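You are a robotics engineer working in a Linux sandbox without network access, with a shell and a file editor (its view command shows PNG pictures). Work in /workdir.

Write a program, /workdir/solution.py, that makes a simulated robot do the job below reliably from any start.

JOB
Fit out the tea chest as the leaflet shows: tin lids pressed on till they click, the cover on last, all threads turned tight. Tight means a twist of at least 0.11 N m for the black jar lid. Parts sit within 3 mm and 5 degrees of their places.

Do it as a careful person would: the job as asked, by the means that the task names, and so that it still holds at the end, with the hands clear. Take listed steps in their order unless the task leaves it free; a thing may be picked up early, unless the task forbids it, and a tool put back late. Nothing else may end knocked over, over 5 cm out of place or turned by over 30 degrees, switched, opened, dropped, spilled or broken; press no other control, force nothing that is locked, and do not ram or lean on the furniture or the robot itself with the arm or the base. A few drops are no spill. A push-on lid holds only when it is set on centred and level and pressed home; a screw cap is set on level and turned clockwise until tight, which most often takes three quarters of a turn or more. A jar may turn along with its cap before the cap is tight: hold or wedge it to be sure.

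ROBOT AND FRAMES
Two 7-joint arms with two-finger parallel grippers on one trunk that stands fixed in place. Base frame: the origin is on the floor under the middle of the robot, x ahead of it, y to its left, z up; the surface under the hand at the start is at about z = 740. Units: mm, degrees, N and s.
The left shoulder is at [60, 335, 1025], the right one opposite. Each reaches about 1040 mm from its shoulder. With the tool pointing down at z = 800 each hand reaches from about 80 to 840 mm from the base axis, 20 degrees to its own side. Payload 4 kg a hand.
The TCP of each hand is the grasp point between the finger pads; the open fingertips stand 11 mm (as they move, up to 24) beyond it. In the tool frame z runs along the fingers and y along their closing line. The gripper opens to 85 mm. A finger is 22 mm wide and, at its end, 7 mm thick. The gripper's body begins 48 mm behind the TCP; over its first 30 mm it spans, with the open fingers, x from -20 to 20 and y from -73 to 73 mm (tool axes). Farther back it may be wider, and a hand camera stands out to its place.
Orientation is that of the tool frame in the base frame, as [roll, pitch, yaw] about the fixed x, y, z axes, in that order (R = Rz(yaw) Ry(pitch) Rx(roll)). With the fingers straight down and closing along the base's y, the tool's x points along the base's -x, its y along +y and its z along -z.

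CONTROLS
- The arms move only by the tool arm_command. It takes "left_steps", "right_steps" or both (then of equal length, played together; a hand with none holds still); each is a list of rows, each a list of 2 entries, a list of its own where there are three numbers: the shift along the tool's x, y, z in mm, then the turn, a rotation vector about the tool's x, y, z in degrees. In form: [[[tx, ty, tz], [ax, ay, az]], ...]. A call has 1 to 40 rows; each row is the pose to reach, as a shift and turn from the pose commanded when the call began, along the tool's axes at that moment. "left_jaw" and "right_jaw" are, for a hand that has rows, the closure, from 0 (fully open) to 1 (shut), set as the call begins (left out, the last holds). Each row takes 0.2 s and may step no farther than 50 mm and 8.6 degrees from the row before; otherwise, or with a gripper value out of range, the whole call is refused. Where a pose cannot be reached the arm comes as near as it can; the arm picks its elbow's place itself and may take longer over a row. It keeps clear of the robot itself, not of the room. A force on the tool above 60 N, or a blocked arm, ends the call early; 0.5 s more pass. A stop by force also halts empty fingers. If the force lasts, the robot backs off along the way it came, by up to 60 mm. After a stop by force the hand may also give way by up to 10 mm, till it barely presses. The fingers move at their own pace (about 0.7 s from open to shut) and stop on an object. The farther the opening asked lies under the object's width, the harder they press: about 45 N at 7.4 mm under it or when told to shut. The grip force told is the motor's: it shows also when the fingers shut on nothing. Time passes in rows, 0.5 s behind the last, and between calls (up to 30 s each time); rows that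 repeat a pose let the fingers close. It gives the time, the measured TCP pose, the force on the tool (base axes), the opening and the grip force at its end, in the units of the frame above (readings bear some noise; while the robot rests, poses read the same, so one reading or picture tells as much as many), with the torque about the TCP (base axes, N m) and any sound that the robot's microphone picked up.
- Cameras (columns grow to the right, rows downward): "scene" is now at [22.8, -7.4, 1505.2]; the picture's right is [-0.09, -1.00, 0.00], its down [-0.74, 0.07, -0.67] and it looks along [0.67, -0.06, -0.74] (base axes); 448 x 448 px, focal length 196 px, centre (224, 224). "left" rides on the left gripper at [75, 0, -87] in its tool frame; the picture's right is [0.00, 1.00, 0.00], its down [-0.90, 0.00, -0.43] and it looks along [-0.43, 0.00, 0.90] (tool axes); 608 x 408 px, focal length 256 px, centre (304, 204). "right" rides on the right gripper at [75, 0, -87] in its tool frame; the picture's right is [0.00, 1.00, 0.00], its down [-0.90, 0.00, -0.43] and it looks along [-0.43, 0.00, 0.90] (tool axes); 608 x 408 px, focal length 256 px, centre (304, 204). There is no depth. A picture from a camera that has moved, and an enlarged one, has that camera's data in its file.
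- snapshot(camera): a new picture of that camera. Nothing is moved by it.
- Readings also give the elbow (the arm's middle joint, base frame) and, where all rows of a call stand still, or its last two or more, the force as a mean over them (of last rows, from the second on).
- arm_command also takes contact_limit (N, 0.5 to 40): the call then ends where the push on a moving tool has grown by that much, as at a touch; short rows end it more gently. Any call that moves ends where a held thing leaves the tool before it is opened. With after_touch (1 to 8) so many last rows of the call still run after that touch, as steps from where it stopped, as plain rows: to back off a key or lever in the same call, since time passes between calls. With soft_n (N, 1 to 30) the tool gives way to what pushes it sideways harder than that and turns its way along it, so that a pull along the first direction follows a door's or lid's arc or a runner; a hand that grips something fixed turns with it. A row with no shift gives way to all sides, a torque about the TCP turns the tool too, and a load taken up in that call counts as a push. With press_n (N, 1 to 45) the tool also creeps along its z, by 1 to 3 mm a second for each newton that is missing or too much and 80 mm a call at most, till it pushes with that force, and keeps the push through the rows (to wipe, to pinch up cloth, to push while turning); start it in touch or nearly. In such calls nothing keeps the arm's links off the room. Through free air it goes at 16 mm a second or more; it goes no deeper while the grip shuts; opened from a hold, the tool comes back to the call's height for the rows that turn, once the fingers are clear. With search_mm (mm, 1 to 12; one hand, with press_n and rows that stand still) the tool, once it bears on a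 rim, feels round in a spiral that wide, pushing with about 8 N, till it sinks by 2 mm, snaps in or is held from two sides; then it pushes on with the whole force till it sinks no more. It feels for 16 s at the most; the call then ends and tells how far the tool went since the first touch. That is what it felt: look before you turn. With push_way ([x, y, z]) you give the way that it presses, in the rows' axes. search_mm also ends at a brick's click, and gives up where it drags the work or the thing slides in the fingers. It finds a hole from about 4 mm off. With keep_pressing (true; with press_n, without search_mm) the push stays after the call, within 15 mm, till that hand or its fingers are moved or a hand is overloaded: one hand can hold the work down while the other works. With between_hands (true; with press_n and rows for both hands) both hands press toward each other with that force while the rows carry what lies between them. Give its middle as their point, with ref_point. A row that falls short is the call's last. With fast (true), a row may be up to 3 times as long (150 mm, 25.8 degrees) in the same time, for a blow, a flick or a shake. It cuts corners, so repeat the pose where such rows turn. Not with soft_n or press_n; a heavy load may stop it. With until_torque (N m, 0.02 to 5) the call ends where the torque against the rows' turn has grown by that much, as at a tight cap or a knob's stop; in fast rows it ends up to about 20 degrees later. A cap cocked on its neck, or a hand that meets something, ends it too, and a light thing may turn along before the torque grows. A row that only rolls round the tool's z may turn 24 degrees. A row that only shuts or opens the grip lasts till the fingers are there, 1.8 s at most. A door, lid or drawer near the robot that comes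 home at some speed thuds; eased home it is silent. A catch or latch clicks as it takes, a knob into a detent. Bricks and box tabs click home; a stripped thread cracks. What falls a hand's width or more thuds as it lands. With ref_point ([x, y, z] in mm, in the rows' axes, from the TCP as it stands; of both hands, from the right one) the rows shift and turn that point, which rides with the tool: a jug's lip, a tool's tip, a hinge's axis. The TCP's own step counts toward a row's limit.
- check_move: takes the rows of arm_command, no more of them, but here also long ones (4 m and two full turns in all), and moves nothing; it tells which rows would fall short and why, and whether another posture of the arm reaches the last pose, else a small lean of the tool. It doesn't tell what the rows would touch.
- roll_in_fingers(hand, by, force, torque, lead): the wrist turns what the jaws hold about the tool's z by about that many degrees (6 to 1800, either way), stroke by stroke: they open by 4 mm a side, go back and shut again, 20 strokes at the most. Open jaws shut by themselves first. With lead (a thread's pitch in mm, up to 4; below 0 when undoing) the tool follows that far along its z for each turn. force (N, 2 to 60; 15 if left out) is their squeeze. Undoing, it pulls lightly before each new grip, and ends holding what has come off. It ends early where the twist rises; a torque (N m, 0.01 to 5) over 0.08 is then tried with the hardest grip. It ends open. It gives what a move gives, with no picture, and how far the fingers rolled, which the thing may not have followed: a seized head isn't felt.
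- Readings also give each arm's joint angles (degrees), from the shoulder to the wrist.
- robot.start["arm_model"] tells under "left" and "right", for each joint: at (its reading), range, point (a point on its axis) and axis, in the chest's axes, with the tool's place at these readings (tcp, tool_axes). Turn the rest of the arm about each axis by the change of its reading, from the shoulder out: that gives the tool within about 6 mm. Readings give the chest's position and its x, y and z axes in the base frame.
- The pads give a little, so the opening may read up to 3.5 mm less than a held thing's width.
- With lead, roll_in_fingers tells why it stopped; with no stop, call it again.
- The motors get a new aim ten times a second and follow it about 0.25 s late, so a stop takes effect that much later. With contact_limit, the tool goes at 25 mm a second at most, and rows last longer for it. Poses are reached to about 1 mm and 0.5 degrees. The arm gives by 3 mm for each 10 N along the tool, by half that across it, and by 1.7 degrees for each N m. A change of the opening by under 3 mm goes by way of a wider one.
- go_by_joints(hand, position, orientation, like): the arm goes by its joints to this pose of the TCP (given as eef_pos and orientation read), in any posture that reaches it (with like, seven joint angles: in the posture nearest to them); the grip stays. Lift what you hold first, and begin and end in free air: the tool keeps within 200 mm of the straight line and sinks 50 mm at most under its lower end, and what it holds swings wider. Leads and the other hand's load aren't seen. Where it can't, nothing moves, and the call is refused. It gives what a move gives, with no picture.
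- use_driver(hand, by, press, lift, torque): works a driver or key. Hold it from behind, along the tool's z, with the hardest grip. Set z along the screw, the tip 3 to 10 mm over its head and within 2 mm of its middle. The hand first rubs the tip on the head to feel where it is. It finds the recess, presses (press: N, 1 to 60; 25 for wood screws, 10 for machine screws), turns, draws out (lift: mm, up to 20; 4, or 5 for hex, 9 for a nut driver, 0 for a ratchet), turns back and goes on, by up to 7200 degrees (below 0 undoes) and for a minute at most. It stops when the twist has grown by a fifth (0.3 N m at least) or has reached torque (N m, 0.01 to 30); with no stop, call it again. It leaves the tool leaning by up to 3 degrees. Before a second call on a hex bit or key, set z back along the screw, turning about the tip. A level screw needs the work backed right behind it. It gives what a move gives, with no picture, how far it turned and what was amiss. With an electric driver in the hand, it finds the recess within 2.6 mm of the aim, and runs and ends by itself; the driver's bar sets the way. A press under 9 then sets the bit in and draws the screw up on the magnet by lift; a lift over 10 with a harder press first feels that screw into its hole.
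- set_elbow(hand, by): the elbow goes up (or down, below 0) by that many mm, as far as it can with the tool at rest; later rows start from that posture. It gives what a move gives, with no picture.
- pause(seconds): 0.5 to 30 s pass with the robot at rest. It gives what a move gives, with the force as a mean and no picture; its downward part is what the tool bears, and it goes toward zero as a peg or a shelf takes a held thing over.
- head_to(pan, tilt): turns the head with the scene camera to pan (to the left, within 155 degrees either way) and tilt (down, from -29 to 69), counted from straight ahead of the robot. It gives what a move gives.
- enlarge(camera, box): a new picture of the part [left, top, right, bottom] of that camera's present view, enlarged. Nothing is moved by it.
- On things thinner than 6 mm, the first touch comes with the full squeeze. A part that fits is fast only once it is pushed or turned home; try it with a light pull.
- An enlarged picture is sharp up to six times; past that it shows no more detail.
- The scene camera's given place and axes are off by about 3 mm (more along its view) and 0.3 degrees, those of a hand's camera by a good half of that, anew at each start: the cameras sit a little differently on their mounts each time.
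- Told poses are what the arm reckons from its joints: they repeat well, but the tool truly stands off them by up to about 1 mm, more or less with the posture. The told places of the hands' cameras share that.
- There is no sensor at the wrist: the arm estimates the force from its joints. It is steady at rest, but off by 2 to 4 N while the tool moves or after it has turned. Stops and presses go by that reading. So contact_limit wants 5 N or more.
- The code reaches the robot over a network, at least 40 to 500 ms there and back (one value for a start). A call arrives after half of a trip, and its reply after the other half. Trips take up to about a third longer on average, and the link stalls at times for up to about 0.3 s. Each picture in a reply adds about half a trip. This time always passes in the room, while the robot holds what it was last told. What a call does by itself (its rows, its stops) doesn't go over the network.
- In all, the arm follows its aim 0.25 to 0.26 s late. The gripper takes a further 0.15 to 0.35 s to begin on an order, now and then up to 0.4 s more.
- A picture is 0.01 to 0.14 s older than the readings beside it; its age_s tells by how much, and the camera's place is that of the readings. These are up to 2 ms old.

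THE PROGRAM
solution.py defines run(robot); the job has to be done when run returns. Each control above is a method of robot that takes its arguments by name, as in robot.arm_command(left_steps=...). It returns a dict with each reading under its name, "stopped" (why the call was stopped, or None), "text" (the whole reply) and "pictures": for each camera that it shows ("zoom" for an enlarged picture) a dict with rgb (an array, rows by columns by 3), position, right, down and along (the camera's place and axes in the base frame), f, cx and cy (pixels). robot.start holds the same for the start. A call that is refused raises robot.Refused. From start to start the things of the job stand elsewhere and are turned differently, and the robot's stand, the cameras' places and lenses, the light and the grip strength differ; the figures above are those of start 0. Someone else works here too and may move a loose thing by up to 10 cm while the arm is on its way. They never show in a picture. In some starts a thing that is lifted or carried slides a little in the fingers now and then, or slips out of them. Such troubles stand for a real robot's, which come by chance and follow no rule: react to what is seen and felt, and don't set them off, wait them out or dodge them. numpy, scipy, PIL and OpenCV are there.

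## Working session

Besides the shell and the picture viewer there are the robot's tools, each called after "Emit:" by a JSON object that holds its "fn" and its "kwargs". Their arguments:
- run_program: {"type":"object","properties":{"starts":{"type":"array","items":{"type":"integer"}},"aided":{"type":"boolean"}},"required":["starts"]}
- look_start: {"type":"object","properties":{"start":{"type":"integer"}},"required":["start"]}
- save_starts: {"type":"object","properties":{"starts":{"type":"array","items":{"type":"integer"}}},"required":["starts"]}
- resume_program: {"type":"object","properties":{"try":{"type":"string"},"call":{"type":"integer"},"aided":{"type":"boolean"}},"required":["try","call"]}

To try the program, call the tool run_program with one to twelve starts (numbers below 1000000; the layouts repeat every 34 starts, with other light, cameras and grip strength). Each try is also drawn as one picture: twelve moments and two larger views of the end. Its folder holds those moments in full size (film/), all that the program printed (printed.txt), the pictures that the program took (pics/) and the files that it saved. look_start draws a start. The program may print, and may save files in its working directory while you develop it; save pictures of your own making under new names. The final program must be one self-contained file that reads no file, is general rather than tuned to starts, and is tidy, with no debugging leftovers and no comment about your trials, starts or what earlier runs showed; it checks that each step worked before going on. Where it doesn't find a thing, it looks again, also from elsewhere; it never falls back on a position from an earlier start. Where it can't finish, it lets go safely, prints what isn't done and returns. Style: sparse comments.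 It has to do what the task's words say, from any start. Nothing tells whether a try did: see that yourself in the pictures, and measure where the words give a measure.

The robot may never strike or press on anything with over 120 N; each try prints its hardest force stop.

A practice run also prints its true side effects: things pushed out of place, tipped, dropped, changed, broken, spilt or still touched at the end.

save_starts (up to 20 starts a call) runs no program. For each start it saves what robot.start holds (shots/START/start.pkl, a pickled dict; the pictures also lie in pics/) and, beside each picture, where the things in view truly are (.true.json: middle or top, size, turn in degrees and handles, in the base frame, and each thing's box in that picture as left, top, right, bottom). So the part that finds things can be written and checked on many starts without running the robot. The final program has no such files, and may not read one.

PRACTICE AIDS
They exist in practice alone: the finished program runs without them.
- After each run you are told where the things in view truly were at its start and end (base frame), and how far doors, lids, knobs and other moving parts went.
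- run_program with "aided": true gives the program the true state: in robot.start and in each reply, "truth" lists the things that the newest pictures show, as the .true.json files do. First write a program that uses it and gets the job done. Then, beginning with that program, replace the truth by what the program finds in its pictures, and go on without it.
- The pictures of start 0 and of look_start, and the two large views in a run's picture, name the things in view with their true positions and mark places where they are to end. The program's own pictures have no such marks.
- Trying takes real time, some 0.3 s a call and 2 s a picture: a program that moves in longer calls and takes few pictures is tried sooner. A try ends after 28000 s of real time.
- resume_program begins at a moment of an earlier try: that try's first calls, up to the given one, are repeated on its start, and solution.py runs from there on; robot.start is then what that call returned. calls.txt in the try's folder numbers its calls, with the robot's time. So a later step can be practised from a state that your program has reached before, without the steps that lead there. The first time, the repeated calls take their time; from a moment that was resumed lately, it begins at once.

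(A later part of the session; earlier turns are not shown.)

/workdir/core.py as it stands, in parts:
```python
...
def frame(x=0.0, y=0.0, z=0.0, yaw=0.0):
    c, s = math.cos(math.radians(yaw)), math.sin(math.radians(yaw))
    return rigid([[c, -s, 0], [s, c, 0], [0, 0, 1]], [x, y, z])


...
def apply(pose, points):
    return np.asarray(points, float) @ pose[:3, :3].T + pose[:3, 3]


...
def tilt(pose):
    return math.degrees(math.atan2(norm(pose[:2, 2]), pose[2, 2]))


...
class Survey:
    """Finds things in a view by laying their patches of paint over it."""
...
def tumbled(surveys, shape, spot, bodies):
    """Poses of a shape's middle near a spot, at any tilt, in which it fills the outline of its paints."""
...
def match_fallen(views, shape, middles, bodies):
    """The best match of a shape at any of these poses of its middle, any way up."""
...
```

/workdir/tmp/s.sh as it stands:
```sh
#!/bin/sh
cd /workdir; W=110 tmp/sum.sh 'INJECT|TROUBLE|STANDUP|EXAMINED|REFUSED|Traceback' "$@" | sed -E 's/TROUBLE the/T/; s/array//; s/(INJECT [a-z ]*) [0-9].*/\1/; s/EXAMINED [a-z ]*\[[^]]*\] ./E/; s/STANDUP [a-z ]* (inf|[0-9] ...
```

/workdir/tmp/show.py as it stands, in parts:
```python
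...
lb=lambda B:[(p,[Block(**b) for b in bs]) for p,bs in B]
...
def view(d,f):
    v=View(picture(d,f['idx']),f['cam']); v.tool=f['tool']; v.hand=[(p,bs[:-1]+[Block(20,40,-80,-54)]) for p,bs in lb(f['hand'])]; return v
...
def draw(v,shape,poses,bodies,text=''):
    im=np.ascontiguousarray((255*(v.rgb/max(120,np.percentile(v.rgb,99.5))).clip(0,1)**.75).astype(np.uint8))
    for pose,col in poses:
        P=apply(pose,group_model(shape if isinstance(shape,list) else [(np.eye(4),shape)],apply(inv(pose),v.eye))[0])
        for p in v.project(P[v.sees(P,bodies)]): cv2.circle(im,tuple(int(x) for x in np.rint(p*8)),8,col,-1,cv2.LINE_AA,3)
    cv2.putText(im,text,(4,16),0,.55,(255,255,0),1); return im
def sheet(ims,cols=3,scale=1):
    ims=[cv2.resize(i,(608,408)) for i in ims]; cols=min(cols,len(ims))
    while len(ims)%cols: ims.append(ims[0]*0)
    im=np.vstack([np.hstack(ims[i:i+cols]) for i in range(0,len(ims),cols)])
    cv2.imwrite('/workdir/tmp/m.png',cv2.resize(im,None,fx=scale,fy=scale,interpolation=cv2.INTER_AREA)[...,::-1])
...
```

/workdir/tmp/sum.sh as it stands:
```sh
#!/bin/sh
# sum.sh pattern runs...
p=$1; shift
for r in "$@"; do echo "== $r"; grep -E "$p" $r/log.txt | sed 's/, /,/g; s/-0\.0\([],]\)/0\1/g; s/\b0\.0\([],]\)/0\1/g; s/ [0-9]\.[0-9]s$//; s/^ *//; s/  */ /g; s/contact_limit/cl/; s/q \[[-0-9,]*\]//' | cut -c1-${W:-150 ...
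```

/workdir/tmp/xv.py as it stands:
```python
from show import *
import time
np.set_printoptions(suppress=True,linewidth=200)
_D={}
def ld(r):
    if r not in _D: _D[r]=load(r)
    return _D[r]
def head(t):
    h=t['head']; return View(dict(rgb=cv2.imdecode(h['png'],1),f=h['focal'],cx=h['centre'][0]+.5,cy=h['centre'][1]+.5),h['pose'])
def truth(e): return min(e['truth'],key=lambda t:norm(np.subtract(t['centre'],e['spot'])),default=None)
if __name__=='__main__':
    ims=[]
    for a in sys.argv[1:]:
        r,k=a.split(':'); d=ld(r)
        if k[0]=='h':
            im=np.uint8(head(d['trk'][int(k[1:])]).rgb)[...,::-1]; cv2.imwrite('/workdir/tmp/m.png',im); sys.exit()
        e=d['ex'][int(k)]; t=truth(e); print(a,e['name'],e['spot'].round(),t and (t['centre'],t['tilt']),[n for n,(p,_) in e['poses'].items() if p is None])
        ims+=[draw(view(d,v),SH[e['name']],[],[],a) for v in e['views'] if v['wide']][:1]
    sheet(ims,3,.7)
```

Emit:
{"fn": "resume_program", "kwargs": {"try": "019_start36", "call": 422, "aided": true}}

```text
start 36: the program ran to its end; ended at 1005 s after 54 calls; force stops 0; side effects: none; picture: runs/029_start36/film.png
truly, at the start (base frame, mm): tea chest middle [717.0, 47.0, 764.0], turned -90.0 degrees; long divider middle [791.0, 282.0, 767.0], turned -118.0 degrees; short divider middle [754.0, 302.0, 767.0], turned -118.0 degrees; short divider middle [717.0, 321.0, 767.0], turned -118.0 degrees; green tea tin middle [852.0, 54.0, 770.0], turned 31.0 degrees; red tea tin middle [535.0, 48.0, 770.0], turned 4.0 degrees; blue tea tin middle [513.0, -65.0, 770.0], turned -44.0 degrees; yellow tea tin middle [649.0, -128.0, 770.0], turned -37.0 degrees; honey jar middle [797.0, -233.0, 770.0], turned 157.0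 degrees; drip cup middle [622.0, 429.0, 765.0], turned -118.0 degrees; strainer basket middle [741.0, 522.0, 762.0], turned 73.0 degrees; chest cover middle [953.0, 263.0, 774.0], turned 99.0 degrees; green tin lid middle [625.0, -388.0, 747.0], turned 78.0 degrees; red tin lid middle [484.0, -454.0, 747.0], turned 158.0 degrees; blue tin lid middle [725.0, -110.0, 747.0], turned 1.0 degrees; yellow tin lid middle [522.0, -160.0, 747.0], turned -106.0 degrees
truly, at the end (base frame, mm): tea chest middle [717.0, 48.0, 764.0], turned -93.0 degrees; long divider middle [718.0, 48.0, 769.0], turned 87.0 degrees; short divider middle [719.0, 79.0, 769.0], turned 177.0 degrees; short divider middle [716.0, 16.0, 769.0], turned 177.0 degrees; green tea tin middle [752.0, 109.0, 780.0], turned -92.0 degrees; red tea tin middle [749.0, 46.0, 780.0], turned -93.0 degrees; blue tea tin middle [744.0, -17.0, 780.0], turned -94.0 degrees; yellow tea tin middle [690.0, 111.0, 780.0], turned -94.0 degrees; honey jar middle [686.0, 49.0, 780.0], turned -93.0 degrees; drip cup middle [684.0, -13.0, 775.0], turned -75.0 degrees; strainer basket middle [683.0, -13.0, 790.0], turned 25.0 degrees; chest cover middle [718.0, 48.0, 814.0], turned 87.0 degrees; green tin lid middle [752.0, 109.0, 808.0], turned 75.0 degrees; red tin lid middle [749.0, 46.0, 808.0], turned 141.0 degrees; blue tin lid middle [744.0, -17.0, 808.0], turned -16.0 degrees; yellow tin lid middle [690.0, 111.0, 808.0], turned -108.0 degrees
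```

```bash
cd /workdir; tmp/s.sh runs/02[6-9]_*
```

```text
== runs/026_start48 | E 0.87 715 [620, 36,794],44 | U 36 inf inf | E 0.95 744 [440,-48,764],0
== runs/027_start49 | E 0.82 498 [539,161,790],91 | U 48 26.4 | E 0 678 [367,209,758],2
== runs/028_start50 | E 0.78 729 [601, 83,791],91 | U 20 27.8 | T right arm did not get through | T right arm did not get through | T right arm did not get through | T right arm did not get through | Traceback most recent call last:
== runs/029_start36 | E 0 0 False | E 0 0 False | E 0 0 False
```

```bash
cd /workdir && grep -B2 -m2 TROUBLE runs/028_start50/log.txt | cut -c1-420; cd tmp; cat > tx.py <<'E'
"""offline examine: run:k ..."""
from xv import *
from multiprocessing import Pool
def one(a):
    r,k=a.split(':'); d=ld(r); e=d['ex'][int(k)]; sh=SH[e['name']]; B=lb(e['bodies']); t0=time.time()
    S=[Survey(view(d,v),B) for v in e['views'] if v['wide']]; Z=[view(d,v) for v in e['views'] if not v['wide']]
    P=[frame(*e['spot'][:2],775)]
    for n in range(1,len(S)+1): P=P and tumbled(S[:n],sh,P[0][:3,3],B)
    m=match_fallen(Z,sh,P,B); t=truth(e); p=m.pose
    txt=f"{a} {e['name']} truth {t and (t['centre'],t['tilt'])} cands {[(q[:3,3].round().tolist(),round(tilt(q))) for q in P[:2]]} -> "+(f"{m.share:.2f} {apply(p,[0,0,sh.height/2]).round(1)} {tilt(p):.0f}" if p is not None else 'none')+f' {time.time()-t0:.0f}s'
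    return txt,draw(Z[-1],sh,[(q@frame(*-sh.middle),(0,0,255)) for q in P[:1]]+[(p,(255,0,255))]*(p is not None),[],a[3:]) if Z else None
with Pool(2) as P: R=P.map(one,sys.argv[1:])
print('\n'.join(r[0] for r in R)); sheet([r[1] for r in R if r[1] is not None],3,.7)
E
export OMP_NUM_THREADS=1; python3 tx.py 029_start36:0
```

```text
SLID long divider [-0.8 -0.  -0.3 -0.   0.1  0.2]
  #67 t152.9 r  40  [269.7, 360.2, 872.6] F [5.4, 1.9, -4.1] w 8.0 38.8 q [-32, 2, 32, 100, 105] right hand out of reach, approached as far as the arm can: row 35 (row 35: joint 4 at its end (1 is at the shoulder); short by 11.0 mm and 0.0 degrees)
TROUBLE the right arm did not get through
  #68 t153.7 r  1  [269.2, 360.0, 872.1] F [5.2, 1.8, -4.3] w 8.0 39.2 q [-32, 2, 32, 100, 105]
  #69 t155.1 r  21  [225.6, 359.3, 872.8] F [3.9, 1.5, -3.8] w 8.0 38.0 q [-27, 19, 26, 91, 98] right hand out of reach, approached as far as the arm can: row 4 (row 4: the arm would meet the other arm; short by 36.0 mm and 0.0 degrees)
TROUBLE the right arm did not get through
029_start36:0 cover truth ([953.0, 263.0, 774.0], 0) cands [] -> none 4s
```

View /workdir/tmp/m.png

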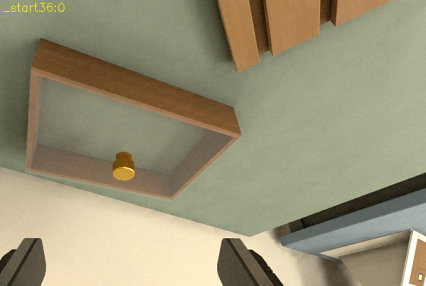

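```bash
cd /workdir && wc -l src/*.py && cat src/a_geom.py src/b_parts.py src/c_arm.py
```

```text
  166 src/a_geom.py
  257 src/b_parts.py
  228 src/c_arm.py
  238 src/d_vision.py
  233 src/e_survey.py
  123 src/f_plan.py
  216 src/g_bench.py
  410 src/h_job.py
 1871 total
"""Fit out the tea chest as its leaflet shows.

The head camera finds the things roughly. The hand cameras then fit edge models
to each part, on the table and in the fingers, and to the place it goes to.
Lengths are in mm, angles in degrees, poses are 4 x 4 matrices.
"""
import math
from contextlib import suppress
from dataclasses import dataclass, field, replace
from functools import cached_property, lru_cache, partial
from itertools import islice, product

import cv2
import numpy as np
from numpy.linalg import inv, norm
from scipy import ndimage
from scipy.spatial.transform import Rotation

TABLE = 740.0


class Trouble(Exception):
    """A step did not go as expected."""


class Lost(Trouble):
    def __init__(self, thing):
        super().__init__(f'the {thing.name} was not found')
        self.thing = thing


# ---------------------------------------------------------------- geometry

def wrap(angle, period=360):
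    return (angle + period / 2) % period - period / 2


def rigid(rotation, position):
    pose = np.eye(4)
    pose[:3, :3], pose[:3, 3] = rotation, position
    return pose


def frame(x=0.0, y=0.0, z=0.0, yaw=0.0):
    c, s = math.cos(math.radians(yaw)), math.sin(math.radians(yaw))
    return rigid([[c, -s, 0], [s, c, 0], [0, 0, 1]], [x, y, z])


def twist(motion):
    """The pose for a shift and a rotation vector."""
    return rigid(Rotation.from_rotvec(motion[3:], degrees=True).as_matrix(), motion[:3])


def untwist(pose):
    return np.r_[pose[:3, 3], Rotation.from_matrix(pose[:3, :3]).as_rotvec(degrees=True)]


def apply(pose, points):
    return np.asarray(points, float) @ pose[:3, :3].T + pose[:3, 3]


def raised(pose, height):
    return frame(z=height) @ pose


def heading(pose):
    return math.degrees(math.atan2(pose[1, 0] - pose[0, 1], pose[0, 0] + pose[1, 1]))


def bearing(vector):
    return math.degrees(math.atan2(vector[1], vector[0]))


def tilt(pose):
    return math.degrees(math.atan2(norm(pose[:2, 2]), pose[2, 2]))


def apart(a, b):
    return norm(a[:2, 3] - b[:2, 3])


def unit(vectors):
    return vectors / (norm(vectors, axis=-1, keepdims=True) + 1e-12)


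def facing(direction):
    """A rotation that turns z along a direction."""
    return Rotation.from_euler('yz', [math.acos(unit(direction)[2]), math.radians(bearing(direction))]).as_matrix()


def grid(*axes):
    return np.stack(np.meshgrid(*axes, indexing='ij'), -1).reshape(-1, len(axes)).astype(float)


def circle(radius, z, count=72):
    angles = np.linspace(0, 2 * np.pi, count, endpoint=False)
    return np.c_[radius * np.cos(angles), radius * np.sin(angles), np.full(count, z)]


def oblong(a, b, z, radius=0.0):
    """The outline of a rectangle with half sides a, b and round corners, anticlockwise."""
    corners = np.array([[1, 1, 0], [-1, 1, 0], [-1, -1, 0], [1, -1, 0]]) * [a - radius, b - radius, 0]
    each = 6 if radius else 1
    return np.repeat(corners, each, 0) + apply(frame(yaw=45 / each), circle(radius, z, 4 * each))


def beads(loop, spacing):
    """Points along a closed polyline, with the direction of travel at each."""
    legs = np.roll(loop, -1, 0) - loop
    points, ways = [], []
    for corner, leg in zip(loop, legs):
        length = norm(leg)
        if length > 0.5:
            count = max(5, int(length / spacing)) if length > 2 * spacing else 1
            points += [corner + leg * (k + 1) / (count + 1) for k in range(count)]
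            ways += [leg / length] * count
    return np.array(points), np.array(ways)


@dataclass(frozen=True)
class Block:
    """An upright prism over a rounded rectangle with half sides a, b."""
    a: float
    b: float
    low: float
    high: float
    radius: float = 0.0
    x: float = 0.0
    y: float = 0.0

    def distance(self, points):
        u = abs(points[..., 0] - self.x) - self.a + self.radius
        v = abs(points[..., 1] - self.y) - self.b + self.radius
        side = np.hypot(u.clip(0), v.clip(0)) + np.maximum(u, v).clip(None, 0) - self.radius
        end = np.maximum(self.low - points[..., 2], points[..., 2] - self.high)
        return np.hypot(side.clip(0), end.clip(0)) + np.maximum(side, end).clip(None, 0)

    def skin(self):
        outline = oblong(self.a, self.b, 0, self.radius)[::2 if self.radius else 1]
        if not self.radius:
            steps = np.linspace(0, 1, 2 + int(max(self.a, self.b) / 15), endpoint=False)
            outline = np.concatenate([outline + (np.roll(outline, 1, 0) - outline) * s for s in steps])
        levels = np.linspace(self.low, self.high, 2 + int((self.high - self.low) / 30))
        return np.concatenate([outline + [self.x, self.y, z] for z in levels])


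def drum(radius, low, high):
    return Block(radius, radius, low, high, radius)


def walls(a, b, thickness, high):
    half = thickness / 2
    return [block for side in (-1, 1) for block in (Block(a, half, 0, high, y=side * (b - half)),
                                                    Block(half, b, 0, high, x=side * (a - half)))]


def distance(bodies, points):
    """How far each point is from the nearest of the bodies, given as (pose, blocks)."""
    least = np.full(points.shape[:-1], 999.0)
    for pose, blocks in bodies:
        local = apply(inv(pose), points)
        for block in blocks:
            least = np.minimum(least, block.distance(local))
    return least


# ---------------------------------------------------------------- the parts
# A part's frame has its origin under its middle; in their places, labels face the chest's -y.

# Ranges of hue, saturation and brightness, with the table's colour taken for white.
PAINTS = {
    'table': ((-200, 200), (-1, .07), (.5, 1.35)),
    'yellow': ((49, 70), (.33, 9), (.15, 9)),
    'blue': ((220, 265), (.22, 9), (.15, 9)),
    'red': ((-10, 14), (.35, 9), (.15, 9)),
    'green': ((118, 165), (.22, 9), (.15, 9)),
    'brass': ((43, 64), (.4, 9), (.2, 9)),
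    'honey': ((28, 45), (.62, 9), (.4, 9)),
    'dark wood': ((10, 35), (.36, 9), (0, 1.15)),
    'glazed wood': ((-20, 35), (.14, 9), (0, 1.15)),
    'pale wood': ((30, 48), (.25, .66), (.65, 9)),
    'tea': ((22, 72), (.11, .42), (.25, .95)),
    'white': ((-75, 25), (.05, .26), (1.05, 9)),
    'grey': ((-85, 20), (.05, .28), (.2, 9)),
    'black': ((-200, 200), (-1, .36), (0, .55)),
}

# How red, green and blue change across an edge, from its outside to its inside.
ANY = (0, 0, 0)
BRIGHTER = (.33, .33, .33)
DARKER = (-.33, -.33, -.33)
REDDER = (1, -.6, -.4)
PALE_WOOD = (.7, .5, -.3)
HONEY = (.5, 0, -1)
HUES = {'yellow': (.7, .5, -.9), 'blue': (-.8, -.2, 1), 'red': REDDER, 'green': (-.8, 1.2, -.4)}


@dataclass(frozen=True, eq=False)
class Patch:
    """Points that show a paint (or, if absent is set, anything else) to an eye that they face."""
    paint: str
    points: np.ndarray
    normals: np.ndarray
    absent: bool = False


def face(paint, *points):
    points = np.concatenate(points)
    return Patch(paint, points, np.tile([0.0, 0, 1], (len(points), 1)))


def wall(paint, *outlines, absent=False):
    points, ways = np.concatenate([beads(outline, 14) for outline in outlines], 1)
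    return Patch(paint, points, np.cross(ways, [0, 0, 1]), absent)


def surround(a, b, top, radius=0.0, paint='table', gap=5):
    below, above = (oblong(a + gap, b + gap, z, radius and radius + gap) for z in (0, top))
    return wall(paint, below, above[::-1], absent=paint != 'table')


def disc(paint, radius, z):
    return face(paint, circle(radius, z, 14), circle(radius / 2, z, 6))


@dataclass(frozen=True, eq=False)
class Label:
    outline: np.ndarray     # of the wall that bears it
    half_angle: float
    heights: tuple          # on the label
    beside: tuple           # heights of bare wall
    step: int               # between the ways that it may face


@dataclass(frozen=True, eq=False)
class Shape:
    blocks: tuple
    patches: tuple
    loops: tuple = ()       # sharp edges, as (polyline that is anticlockwise where it shows, contrast)
    marks: tuple = ()       # more of them, which tell which way up it has fallen
    hull: tuple = ()        # (points, contrast) of a convex silhouette
    label: Label = None
    period: int = 0         # the turn that leaves its form the same; 0 if any does
    foot: float = 0         # its height over the table before it is fitted
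    width: float = 0        # between the fingers
    grip: tuple = (0, 0)    # the band of heights that the pads cover
    sides: tuple = tuple(range(0, 360, 15))

    @cached_property
    def skin(self):
        return np.concatenate([block.skin() for block in self.blocks])

    @property
    def height(self):
        return self.skin[:, 2].max()

    @property
    def radius(self):
        return norm(self.skin[:, :2], axis=1).max()

    @property
    def paint(self):
        return self.patches[0].paint

    @property
    def coat(self):
        """The paint that covers most of it."""
        return max((p for p in self.patches if p.paint != 'table'), key=lambda p: len(p.points)).paint

    @property
    def middle(self):
        return np.array([0, 0, self.hull[0][:, 2].max() / 2])

    def underside(self, pose):
        return apply(pose, self.skin)[:, 2].min()


def window(a, b, middle, side):
    """An upright rectangle that faces one side along y."""
    return oblong(a, b, 0)[::-np.sign(side), [0, 2, 1]] + middle


def divider_shape(half, tops, notches):
    board = grid(np.linspace(3 - half, half - 3, 12), [0], (14, 25, 36))
    return Shape((Block(half, 4, 0, 38),),
                 (face('pale wood', board), surround(half, 4, 38, paint='pale wood', gap=3)),
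                 loops=tuple((oblong(a, 4.05, 38) + [x, 0, 0], PALE_WOOD) for x, a in tops),
                 marks=tuple((window(4.4, 9.5, [x, y, z], y), DARKER) for x, z in notches for y in (-4, 4)),
                 hull=(np.r_[oblong(half, 4.05, 0), oblong(half, 4.05, 38)], PALE_WOOD),
                 period=180, foot=8, width=8, grip=(20, 38), sides=(0, 180))


def tin_shape(colour):
    body = wall(colour, *(circle(24, z, 18) for z in (5, 12, 18, 46)))
    return Shape((drum(25, 0, 50), drum(22, 50, 61)), (body, disc('tea', 16, 60), surround(25, 25, 58, 25)),
                 loops=((circle(20.1, 61), DARKER),),
                 marks=((circle(24.8, 49.5)[::-1], HUES[colour]), (circle(21.5, 50), np.negative(HUES[colour]))),
                 hull=(np.r_[circle(24.85, 1.2), circle(24.8, 49.5), circle(21, 60.7)], ANY),
                 label=Label(circle(25, 0, 180), 57, (25, 39), (17, 46), 1), width=50, grip=(40, 50))


def lid_shape(colour):
    outline = np.r_[circle(25.15, 0.3), circle(25.15, 13), circle(24.55, 14.4), circle(23.2, 15)]
    patches = disc(colour, 22, 15), wall(colour, circle(24, 3, 18)), surround(25, 25, 15, 25)
    return Shape((drum(25.5, 0, 15),), patches, marks=((circle(23.1, 0)[::-1], DARKER),),
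                 hull=(outline, HUES[colour]), width=50.5, grip=(3, 14))


LEAFLET = Shape(
    (Block(5, 210, 0, 20),),
    (face('white', grid([3], np.linspace(-205, 205, 40), [6]), grid([30], (-206, 206), [52])),
     face('table', grid([-9], np.linspace(-205, 205, 40), [0])),
     face('table', grid([3], (-220, 220), [6]), grid([30], (-220, 220), [52]))))
CHEST = Shape(
    (Block(101, 70, 0, 10), *walls(101, 70, 12, 40), *walls(93.5, 62.5, 4, 48)),
    (wall('dark wood', oblong(100, 69, 5), oblong(100, 69, 35)),
     face('dark wood', beads(oblong(97, 66, 41), 14)[0]), surround(101, 70, 44)),
    loops=((oblong(90, 59, 48), DARKER), (oblong(89, 58, 10), ANY),
           *((window(4.4, 18, [x, y, 28], -y), ANY) for x in (-31, 31) for y in (-58, 58))),
    hull=(np.concatenate([oblong(b + 31, b, z) for b, z in ((69.6, 0), (69.6, 40), (63.6, 46), (62.3, 48))]), REDDER),
    label=Label(oblong(101, 70, 0), 26, (14, 27), (5, 35), 180), period=180)
LONG_DIVIDER = divider_shape(92, ((-64.3, 27.7), (0, 25.3), (64.3, 27.7)), ((-31, 28.5), (31, 28.5)))
SHORT_DIVIDER = divider_shape(61, ((0, 61),), ((0, 9.5),))
JAR = Shape(
    (Block(25, 25, 0, 49, 4), drum(18, 49, 61)),
    (wall('honey', *(oblong(23, 23, z) for z in (3, 9, 40, 46))), disc('honey', 10, 58), surround(25, 25, 52)),
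    loops=((circle(15.4, 61), HONEY),), marks=((circle(17, 60.5), ANY), (circle(17, 60.5)[::-1], ANY)),
    hull=(np.concatenate([oblong(20 + r, 20 + r, z, r) for r, rise in ((4.5, 4.5), (4.1, 2.6), (2.9, 1))
                          for z in (rise, 49 - rise)]), (.7, 0, -.7)),
    label=Label(oblong(25, 25, 0), 34, (16, 32), (8, 41), 90),
    period=90, width=50, grip=(40, 49), sides=(0, 90, 180, 270))
CAP = Shape(
    (drum(22, 0, 14),), (disc('black', 19, 14), wall('black', circle(21, 3, 18)), surround(23, 23, 14, 23)),
    loops=((circle(21.55, 13.8), ANY),), marks=((circle(18.6, 0)[::-1], DARKER),),
    hull=(np.r_[circle(21.6, 0), circle(21.5, 13.8)], ANY), width=44, grip=(4, 14))
CUP = Shape(
    (drum(25, 0, 50),),
    (wall('grey', *(circle(23, z, 18) for z in (8, 25))), face('white', circle(22, 48, 18)),
     wall('white', circle(24, 42, 18)), surround(25, 25, 50, 25)),
    loops=((circle(22.1, 50), DARKER), (circle(24.8, 49.8), BRIGHTER)),
    hull=(np.r_[circle(25, 1.8), circle(24.8, 49.8)], ANY), width=50, grip=(40, 50))
STRAINER = Shape(
    (drum(20, 0, 33), drum(24.5, 33, 45)),
    (wall('grey', *(circle(19, z, 18) for z in (8, 20, 32))), disc('grey', 20, 45), surround(24, 24, 45, 24)),
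    loops=((circle(21.45, 45), ANY), (circle(24.3, 45), ANY)),
    hull=(np.r_[circle(19.6, 4.4), circle(24.3, 33), circle(24.3, 45)], ANY), width=49, grip=(35, 45))
COVER = Shape(
    (*walls(101, 70, 5, 42), drum(11, 40, 69)),
    (disc('brass', 6, 66), wall('dark wood', oblong(100, 69, 5), oblong(100, 69, 34)),
     face('glazed wood', beads(oblong(98, 67, 36), 14)[0]), surround(101, 70, 42)),
    loops=((circle(10.5, 68.6), (.6, .4, -.6)),), hull=(np.r_[oblong(101, 70, 0), oblong(101, 70, 40)], REDDER),
    period=180, width=24, grip=(50, 69))

RACK_SLOT = Block(52, 24, -8, 8)
FLOOR, RIM, PITCH = 10, 48, 62


@dataclass(eq=False)
class Thing:
    name: str
    shape: Shape
    base: 'Thing' = None        # what it is put into or onto
    seat: np.ndarray = None     # its final pose in the frame of its base
    entry: float = 0            # how far over its seat it first can touch
    fixing: str = None
    play: float = 0             # how far over its seat it rests till it is fixed
    pose: np.ndarray = None
    reading: object = None      # of its label, till the pose has been turned to agree with it
    placed: bool = False
    fast: bool = False
    dropped: np.ndarray = None  # where it last left the fingers, if that was by mishap
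    failed_grips: list = field(default_factory=list)

    @property
    def body(self):
        return self.pose, self.shape.blocks

    @property
    def looks(self):
        """Down in the chest, a thing that has sharp edges is known by them alone."""
        sunk = self.placed and self.shape.loops and self.shape is not COVER
        return replace(self.shape, hull=()) if sunk else self.shape

    @property
    def home(self):
        return self.base.pose @ self.seat

    @property
    def ideal(self):
        """Its home if its base, too, stood just right."""
        return self.base.ideal @ self.seat if self.base else self.pose

    @property
    def stands(self):
        return tilt(self.pose) < 1 and self.pose[2, 3] < TABLE + self.shape.foot + 1


def kit():
    """The chest and its parts, in the leaflet's order."""
    def cell(column, row):
        return frame(column * PITCH, row * PITCH / 2, FLOOR)

    chest = Thing('tea chest', CHEST)
    depth = RIM - FLOOR
    jar = Thing('honey jar', JAR, chest, cell(0, -1), depth)
    cup = Thing('drip cup', CUP, chest, cell(1, -1), depth)
    cells = {'yellow': cell(-1, -1), 'blue': cell(1, 1), 'red': cell(0, 1), 'green': cell(-1, 1)}
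    tins = {colour: Thing(f'{colour} tin', tin_shape(colour), chest, seat, depth) for colour, seat in cells.items()}
    return chest, [
        Thing('long divider', LONG_DIVIDER, chest, frame(z=FLOOR), depth),
        Thing('left short divider', SHORT_DIVIDER, chest, frame(-PITCH / 2, 0, FLOOR, 90), depth, 'push', 18),
        Thing('right short divider', SHORT_DIVIDER, chest, frame(PITCH / 2, 0, FLOOR, 90), depth, 'push', 18),
        jar,
        cup,
        Thing('black jar lid', CAP, jar, frame(z=50.7), 10.3, 'screw', 3),
        Thing('strainer', STRAINER, cup, frame(z=18), 32),
        *tins.values(),
        *(Thing(f'{colour} lid', lid_shape(colour), tin, frame(z=50), 11, 'snap', 1.5)
          for colour, tin in tins.items()),
        Thing('cover', COVER, chest, frame(z=40), 8),
    ]


# ---------------------------------------------------------------- the arms

DOWN = np.diag([-1.0, 1, -1, 1])
UPPER_ARM, FOREARM, HAND = 420.0, 313.0, 309.5
REACH = 722.0
FULL_OPENING = 85.0
STEEP = 58      # a hand that leans farther is moved by its joints
BACK = 110      # how far a hand keeps back before and after it meets the other


def fingertip(opening):
    """How far the fingertips stand beyond the TCP."""
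    return float(np.interp(opening, [0, 20, 40, 50, 60, 72, 85], [24.3, 24.1, 22.5, 20.9, 18.7, 15.5, 11]))


def gripper(opening):
    """The hand as blocks in the tool frame."""
    tip, half = fingertip(opening), opening / 2
    blocks = [Block(20, max(half + 31, 62), -80, -48), drum(44, -330, -80), Block(22, 48, -130, -90, x=78)]
    for side in (-1, 1):
        blocks += [Block(11, 3.6, tip - 38, tip, y=side * (half + 3.6)),
                   Block(9, 5, tip - 40, tip - 8, y=side * (half + 7)),
                   Block(15, 7.5, tip - 52, tip - 37, y=side * (half + 7.5)),
                   Block(20, 19, tip - 75, tip - 47, y=side * max(half + 14, 24))]
    return blocks


@lru_cache
def hand_skin(opening):
    return np.concatenate([block.skin() for block in gripper(opening)])


@lru_cache
def fingertips(opening):
    return hand_skin(opening)[hand_skin(opening)[:, 2] > 0]


def tool_pose(yaw, pitch=0.0):
    """The fingers pointing down, leaning about their closing line."""
    return frame(yaw=yaw) @ twist([0, 0, 0, 0, pitch, 0]) @ DOWN


def lean(tool):
    return 180 - tilt(tool)


def wrist(pose):
    return pose[:3, 3] - HAND * pose[:3, 2]


def sweep(start, goal, turn, shares):
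    """Poses between two: seen from above, the wrist goes straight while the hand turns about the upright."""
    yaw = heading(start @ DOWN)
    leans = [untwist(frame(yaw=-y) @ pose @ DOWN) for y, pose in ((yaw, start), (yaw + turn, goal))]
    poses = []
    for s in shares:
        pose = frame(yaw=yaw + s * turn) @ twist(leans[0] + s * (leans[1] - leans[0])) @ DOWN
        pose[:3, 3] = wrist(start) + s * (wrist(goal) - wrist(start)) + HAND * pose[:3, 2]
        pose[2, 3] = start[2, 3] + s * (goal - start)[2, 3]
        poses.append(pose)
    return poses


class Arm:
    def __init__(self, robot, side):
        self.robot, self.side = robot, side
        self.sign = 1 if side == 'left' else -1
        self.shoulder = np.array([60.0, 333.0 * self.sign, 1025.0])
        self.reply = robot.start
        self.aim = self.pose
        self.sounds = ''

    def read(self, name):
        return np.array(self.reply[f'{self.side}_{name}'], float)

    @property
    def pose(self):
        rotation = Rotation.from_euler('xyz', self.read('orientation'), degrees=True)
        return rigid(rotation.as_matrix(), self.read('eef_pos'))

    @property
    def opening(self):
        return float(self.read('width'))

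    @property
    def heard_snap(self):
        return self.sounds.rfind('snap') > self.sounds.rfind('pop')

    @property
    def roll(self):
        return -self.sign * self.read('joint angles')[6]

    @property
    def rest(self):
        """A pose out of the other arm's way and of the head's view."""
        return frame(480, 530 * self.sign, 1080) @ tool_pose(180 + 25 * self.sign + np.clip(self.roll, -130, 130))

    @property
    def ready(self):
        """A pose in free air, from which the hand can swing round."""
        return frame(0, -300 * self.sign, -90) @ self.rest

    def posture(self, pose):
        """With the elbow up: the wrist's distance from the shoulder, its bend and its roll."""
        line = wrist(pose) - self.shoulder
        stretch = norm(line)
        line /= stretch
        span = min(stretch, UPPER_ARM + FOREARM)
        cos = min(1.0, max(-1.0, (FOREARM ** 2 + span ** 2 - UPPER_ARM ** 2) / (2 * FOREARM * span)))
        forearm = cos * line - math.sqrt(1 - cos ** 2) * unit([0, 0, 1] - line[2] * line)
        x, y, z = forearm @ pose[:3, :3]
        return stretch, math.degrees(math.acos(min(1.0, z))), math.degrees(math.atan2(y, x))

    def swing(self, pose):
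        """How far the upper arm leans out. Where it stands straight up, the shoulder may turn over."""
        line = wrist(pose) - self.shoulder
        cos = (UPPER_ARM ** 2 + line @ line - FOREARM ** 2) / (2 * UPPER_ARM * norm(line))
        return math.degrees(math.acos(unit(line)[2]) - math.acos(min(1.0, cos)))

    def strain(self, pose, slack=0):
        """A cost for coming near the arm's limits; infinite beyond them."""
        stretch, bend, roll = self.posture(pose)
        across = -self.sign * wrist(pose)[1]
        if max(290 - stretch, stretch - REACH, 14 - bend, bend - 112, abs(roll) - 166, across - 240) > slack:
            return math.inf
        return (max(0, stretch - 690) / 4 + max(0, abs(roll) - 135) / 6 + max(0, 30 - bend, bend - 100) / 3
                + max(0, 15 - self.swing(pose)) + max(0, across - 150) / 10)

    def winding(self, pose, roll=None):
        """The hand's yaw, counted so that the last joint can turn from any one value to any other."""
        if roll is None:
            roll = self.posture(pose)[2]
        about = bearing(wrist(pose) - self.shoulder) + 180 + roll
        return about + wrap(heading(pose @ DOWN) - about)

    def turn_to(self, goal):
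        return self.winding(goal) - self.winding(self.aim, self.roll)

    def effort(self, goal):
        return abs(self.turn_to(goal)) / 60 + min(4, apart(self.aim, goal) / 100)

    def offer(self, pose):
        """A cost for meeting the other hand in a pose, coming from the arm's own side."""
        if lean(pose) > 100 or self.sign * pose[1, 2] > 0.05:
            return math.inf
        return max(self.strain(pose), self.strain(pose @ frame(z=-BACK))) + lean(pose) / 10 + 10 * abs(pose[0, 2])

    def play(self, poses, opening=None, **options):
        """Command a run of poses. Returns whether it ran to its end."""
        if opening is not None:
            options[f'{self.side}_jaw'] = float(np.clip(1 - opening / FULL_OPENING, 0, 1))
        for first in range(0, len(poses), 40):
            batch = poses[first:first + 40]
            steps = [untwist(inv(self.aim) @ pose).reshape(2, 3).tolist() for pose in batch]
            self.reply = self.robot.arm_command(**{f'{self.side}_steps': steps}, **options)
            self.sounds += str(self.reply.get('heard', ''))
            cut_short = self.reply['stopped'] or 'out of reach' in self.reply['text']
            # The commanded pose is known only by reckoning, so it is drawn toward the measured one.
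            doubt = 1 if cut_short else min(1, norm(steps[-1][0]) / 90)
            self.aim = batch[-1] @ twist(doubt * untwist(inv(batch[-1]) @ self.pose))
            if cut_short:
                return False
        return True

    def glide(self, legs, step=42.0, dwell=0, **options):
        """Go through the (pose, rough turn) legs, easing in and out of each."""
        poses, start = [], self.aim
        for goal, turn in legs:
            turn += wrap(heading(goal @ DOWN) - heading(start @ DOWN) - turn)
            probe = sweep(start, goal, turn, np.linspace(0, 1, 9))
            moves = np.array([untwist(inv(a) @ b) for a, b in zip(probe, probe[1:])])
            rows = 8 * max(norm(moves[:, :3], axis=1).max() / step, norm(moves[:, 3:], axis=1).max() / 8.2)
            pace = np.r_[.3, .7, np.ones(max(0, math.ceil(rows - 2))), .7, .3] if rows > .4 else np.ones(1)
            poses += sweep(start, goal, turn, np.cumsum(pace) / pace.sum())
            start = goal
        return self.play(poses + poses[-1:] * dwell, **options)

    def reach_for(self, goal, **options):
        return self.glide([(goal, 0)], **options)

    def move(self, goal, **options):
        if not self.reach_for(goal, **options):
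            raise Trouble(f'the {self.side} arm did not get through')

    def settle(self, goal):
        """A short move that also makes up for how far the arm is off its last aim."""
        self.aim = frame(*(self.pose - self.aim)[:2, 3]) @ self.aim
        self.move(goal, dwell=1)

    def lower(self, depth, force, step=4.0):
        """Go straight down till something is felt. Returns whether it was."""
        return not self.reach_for(raised(self.aim, -depth), step=step, contact_limit=force)

    def holds(self, width):
        return -4.5 < self.opening - width < 3 and self.read('finger_force') > 5

    def jaws(self, opening):
        self.play([self.aim], opening)

    def roll_load(self, angle):
        """Turn a cap along its thread. Returns how far it went and whether it came up tight."""
        self.reply = self.robot.roll_in_fingers(hand=self.side, by=angle, torque=0.16, lead=math.copysign(3, angle))
        self.aim = self.pose
        return abs(self.reply['fingers rolled']), 'torque asked' in str(self.reply['stopped'])

    def swing_to(self, goal):
        """Go by the joints, so as to end with the elbow up."""
        stretch, bend, roll = self.posture(goal)
        if abs(roll - self.roll) > 120:
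            self.play([self.aim @ frame(yaw=turn) for turn in np.linspace(0, 0.7 * (self.roll - roll), 32)])
        way, swing = bearing(wrist(goal) - self.shoulder), self.swing(goal)
        elbow = math.degrees(math.acos((stretch ** 2 - UPPER_ARM ** 2 - FOREARM ** 2) / (2 * UPPER_ARM * FOREARM)))
        hand = goal[:3, 2] @ Rotation.from_euler('yz', [swing + elbow, way], degrees=True).as_matrix()
        like = [-self.sign * way, swing, 0, elbow, self.sign * bearing(hand), bend, -self.sign * roll]
        angles = Rotation.from_matrix(goal[:3, :3]).as_euler('xyz', degrees=True)
        self.reply = self.robot.go_by_joints(hand=self.side, position=goal[:3, 3].tolist(),
                                             orientation=angles.tolist(), like=like)
        self.aim = self.pose
        if self.reply['stopped']:
            raise Trouble(f'the {self.side} arm did not get through')

    def unwind(self):
        """Bring the elbow back up, if it has wandered off."""
        joints = self.read('joint angles')
        if min(joints[1], joints[5]) < 5 or abs(joints[2]) > 50:
            self.swing_to(self.aim)
```

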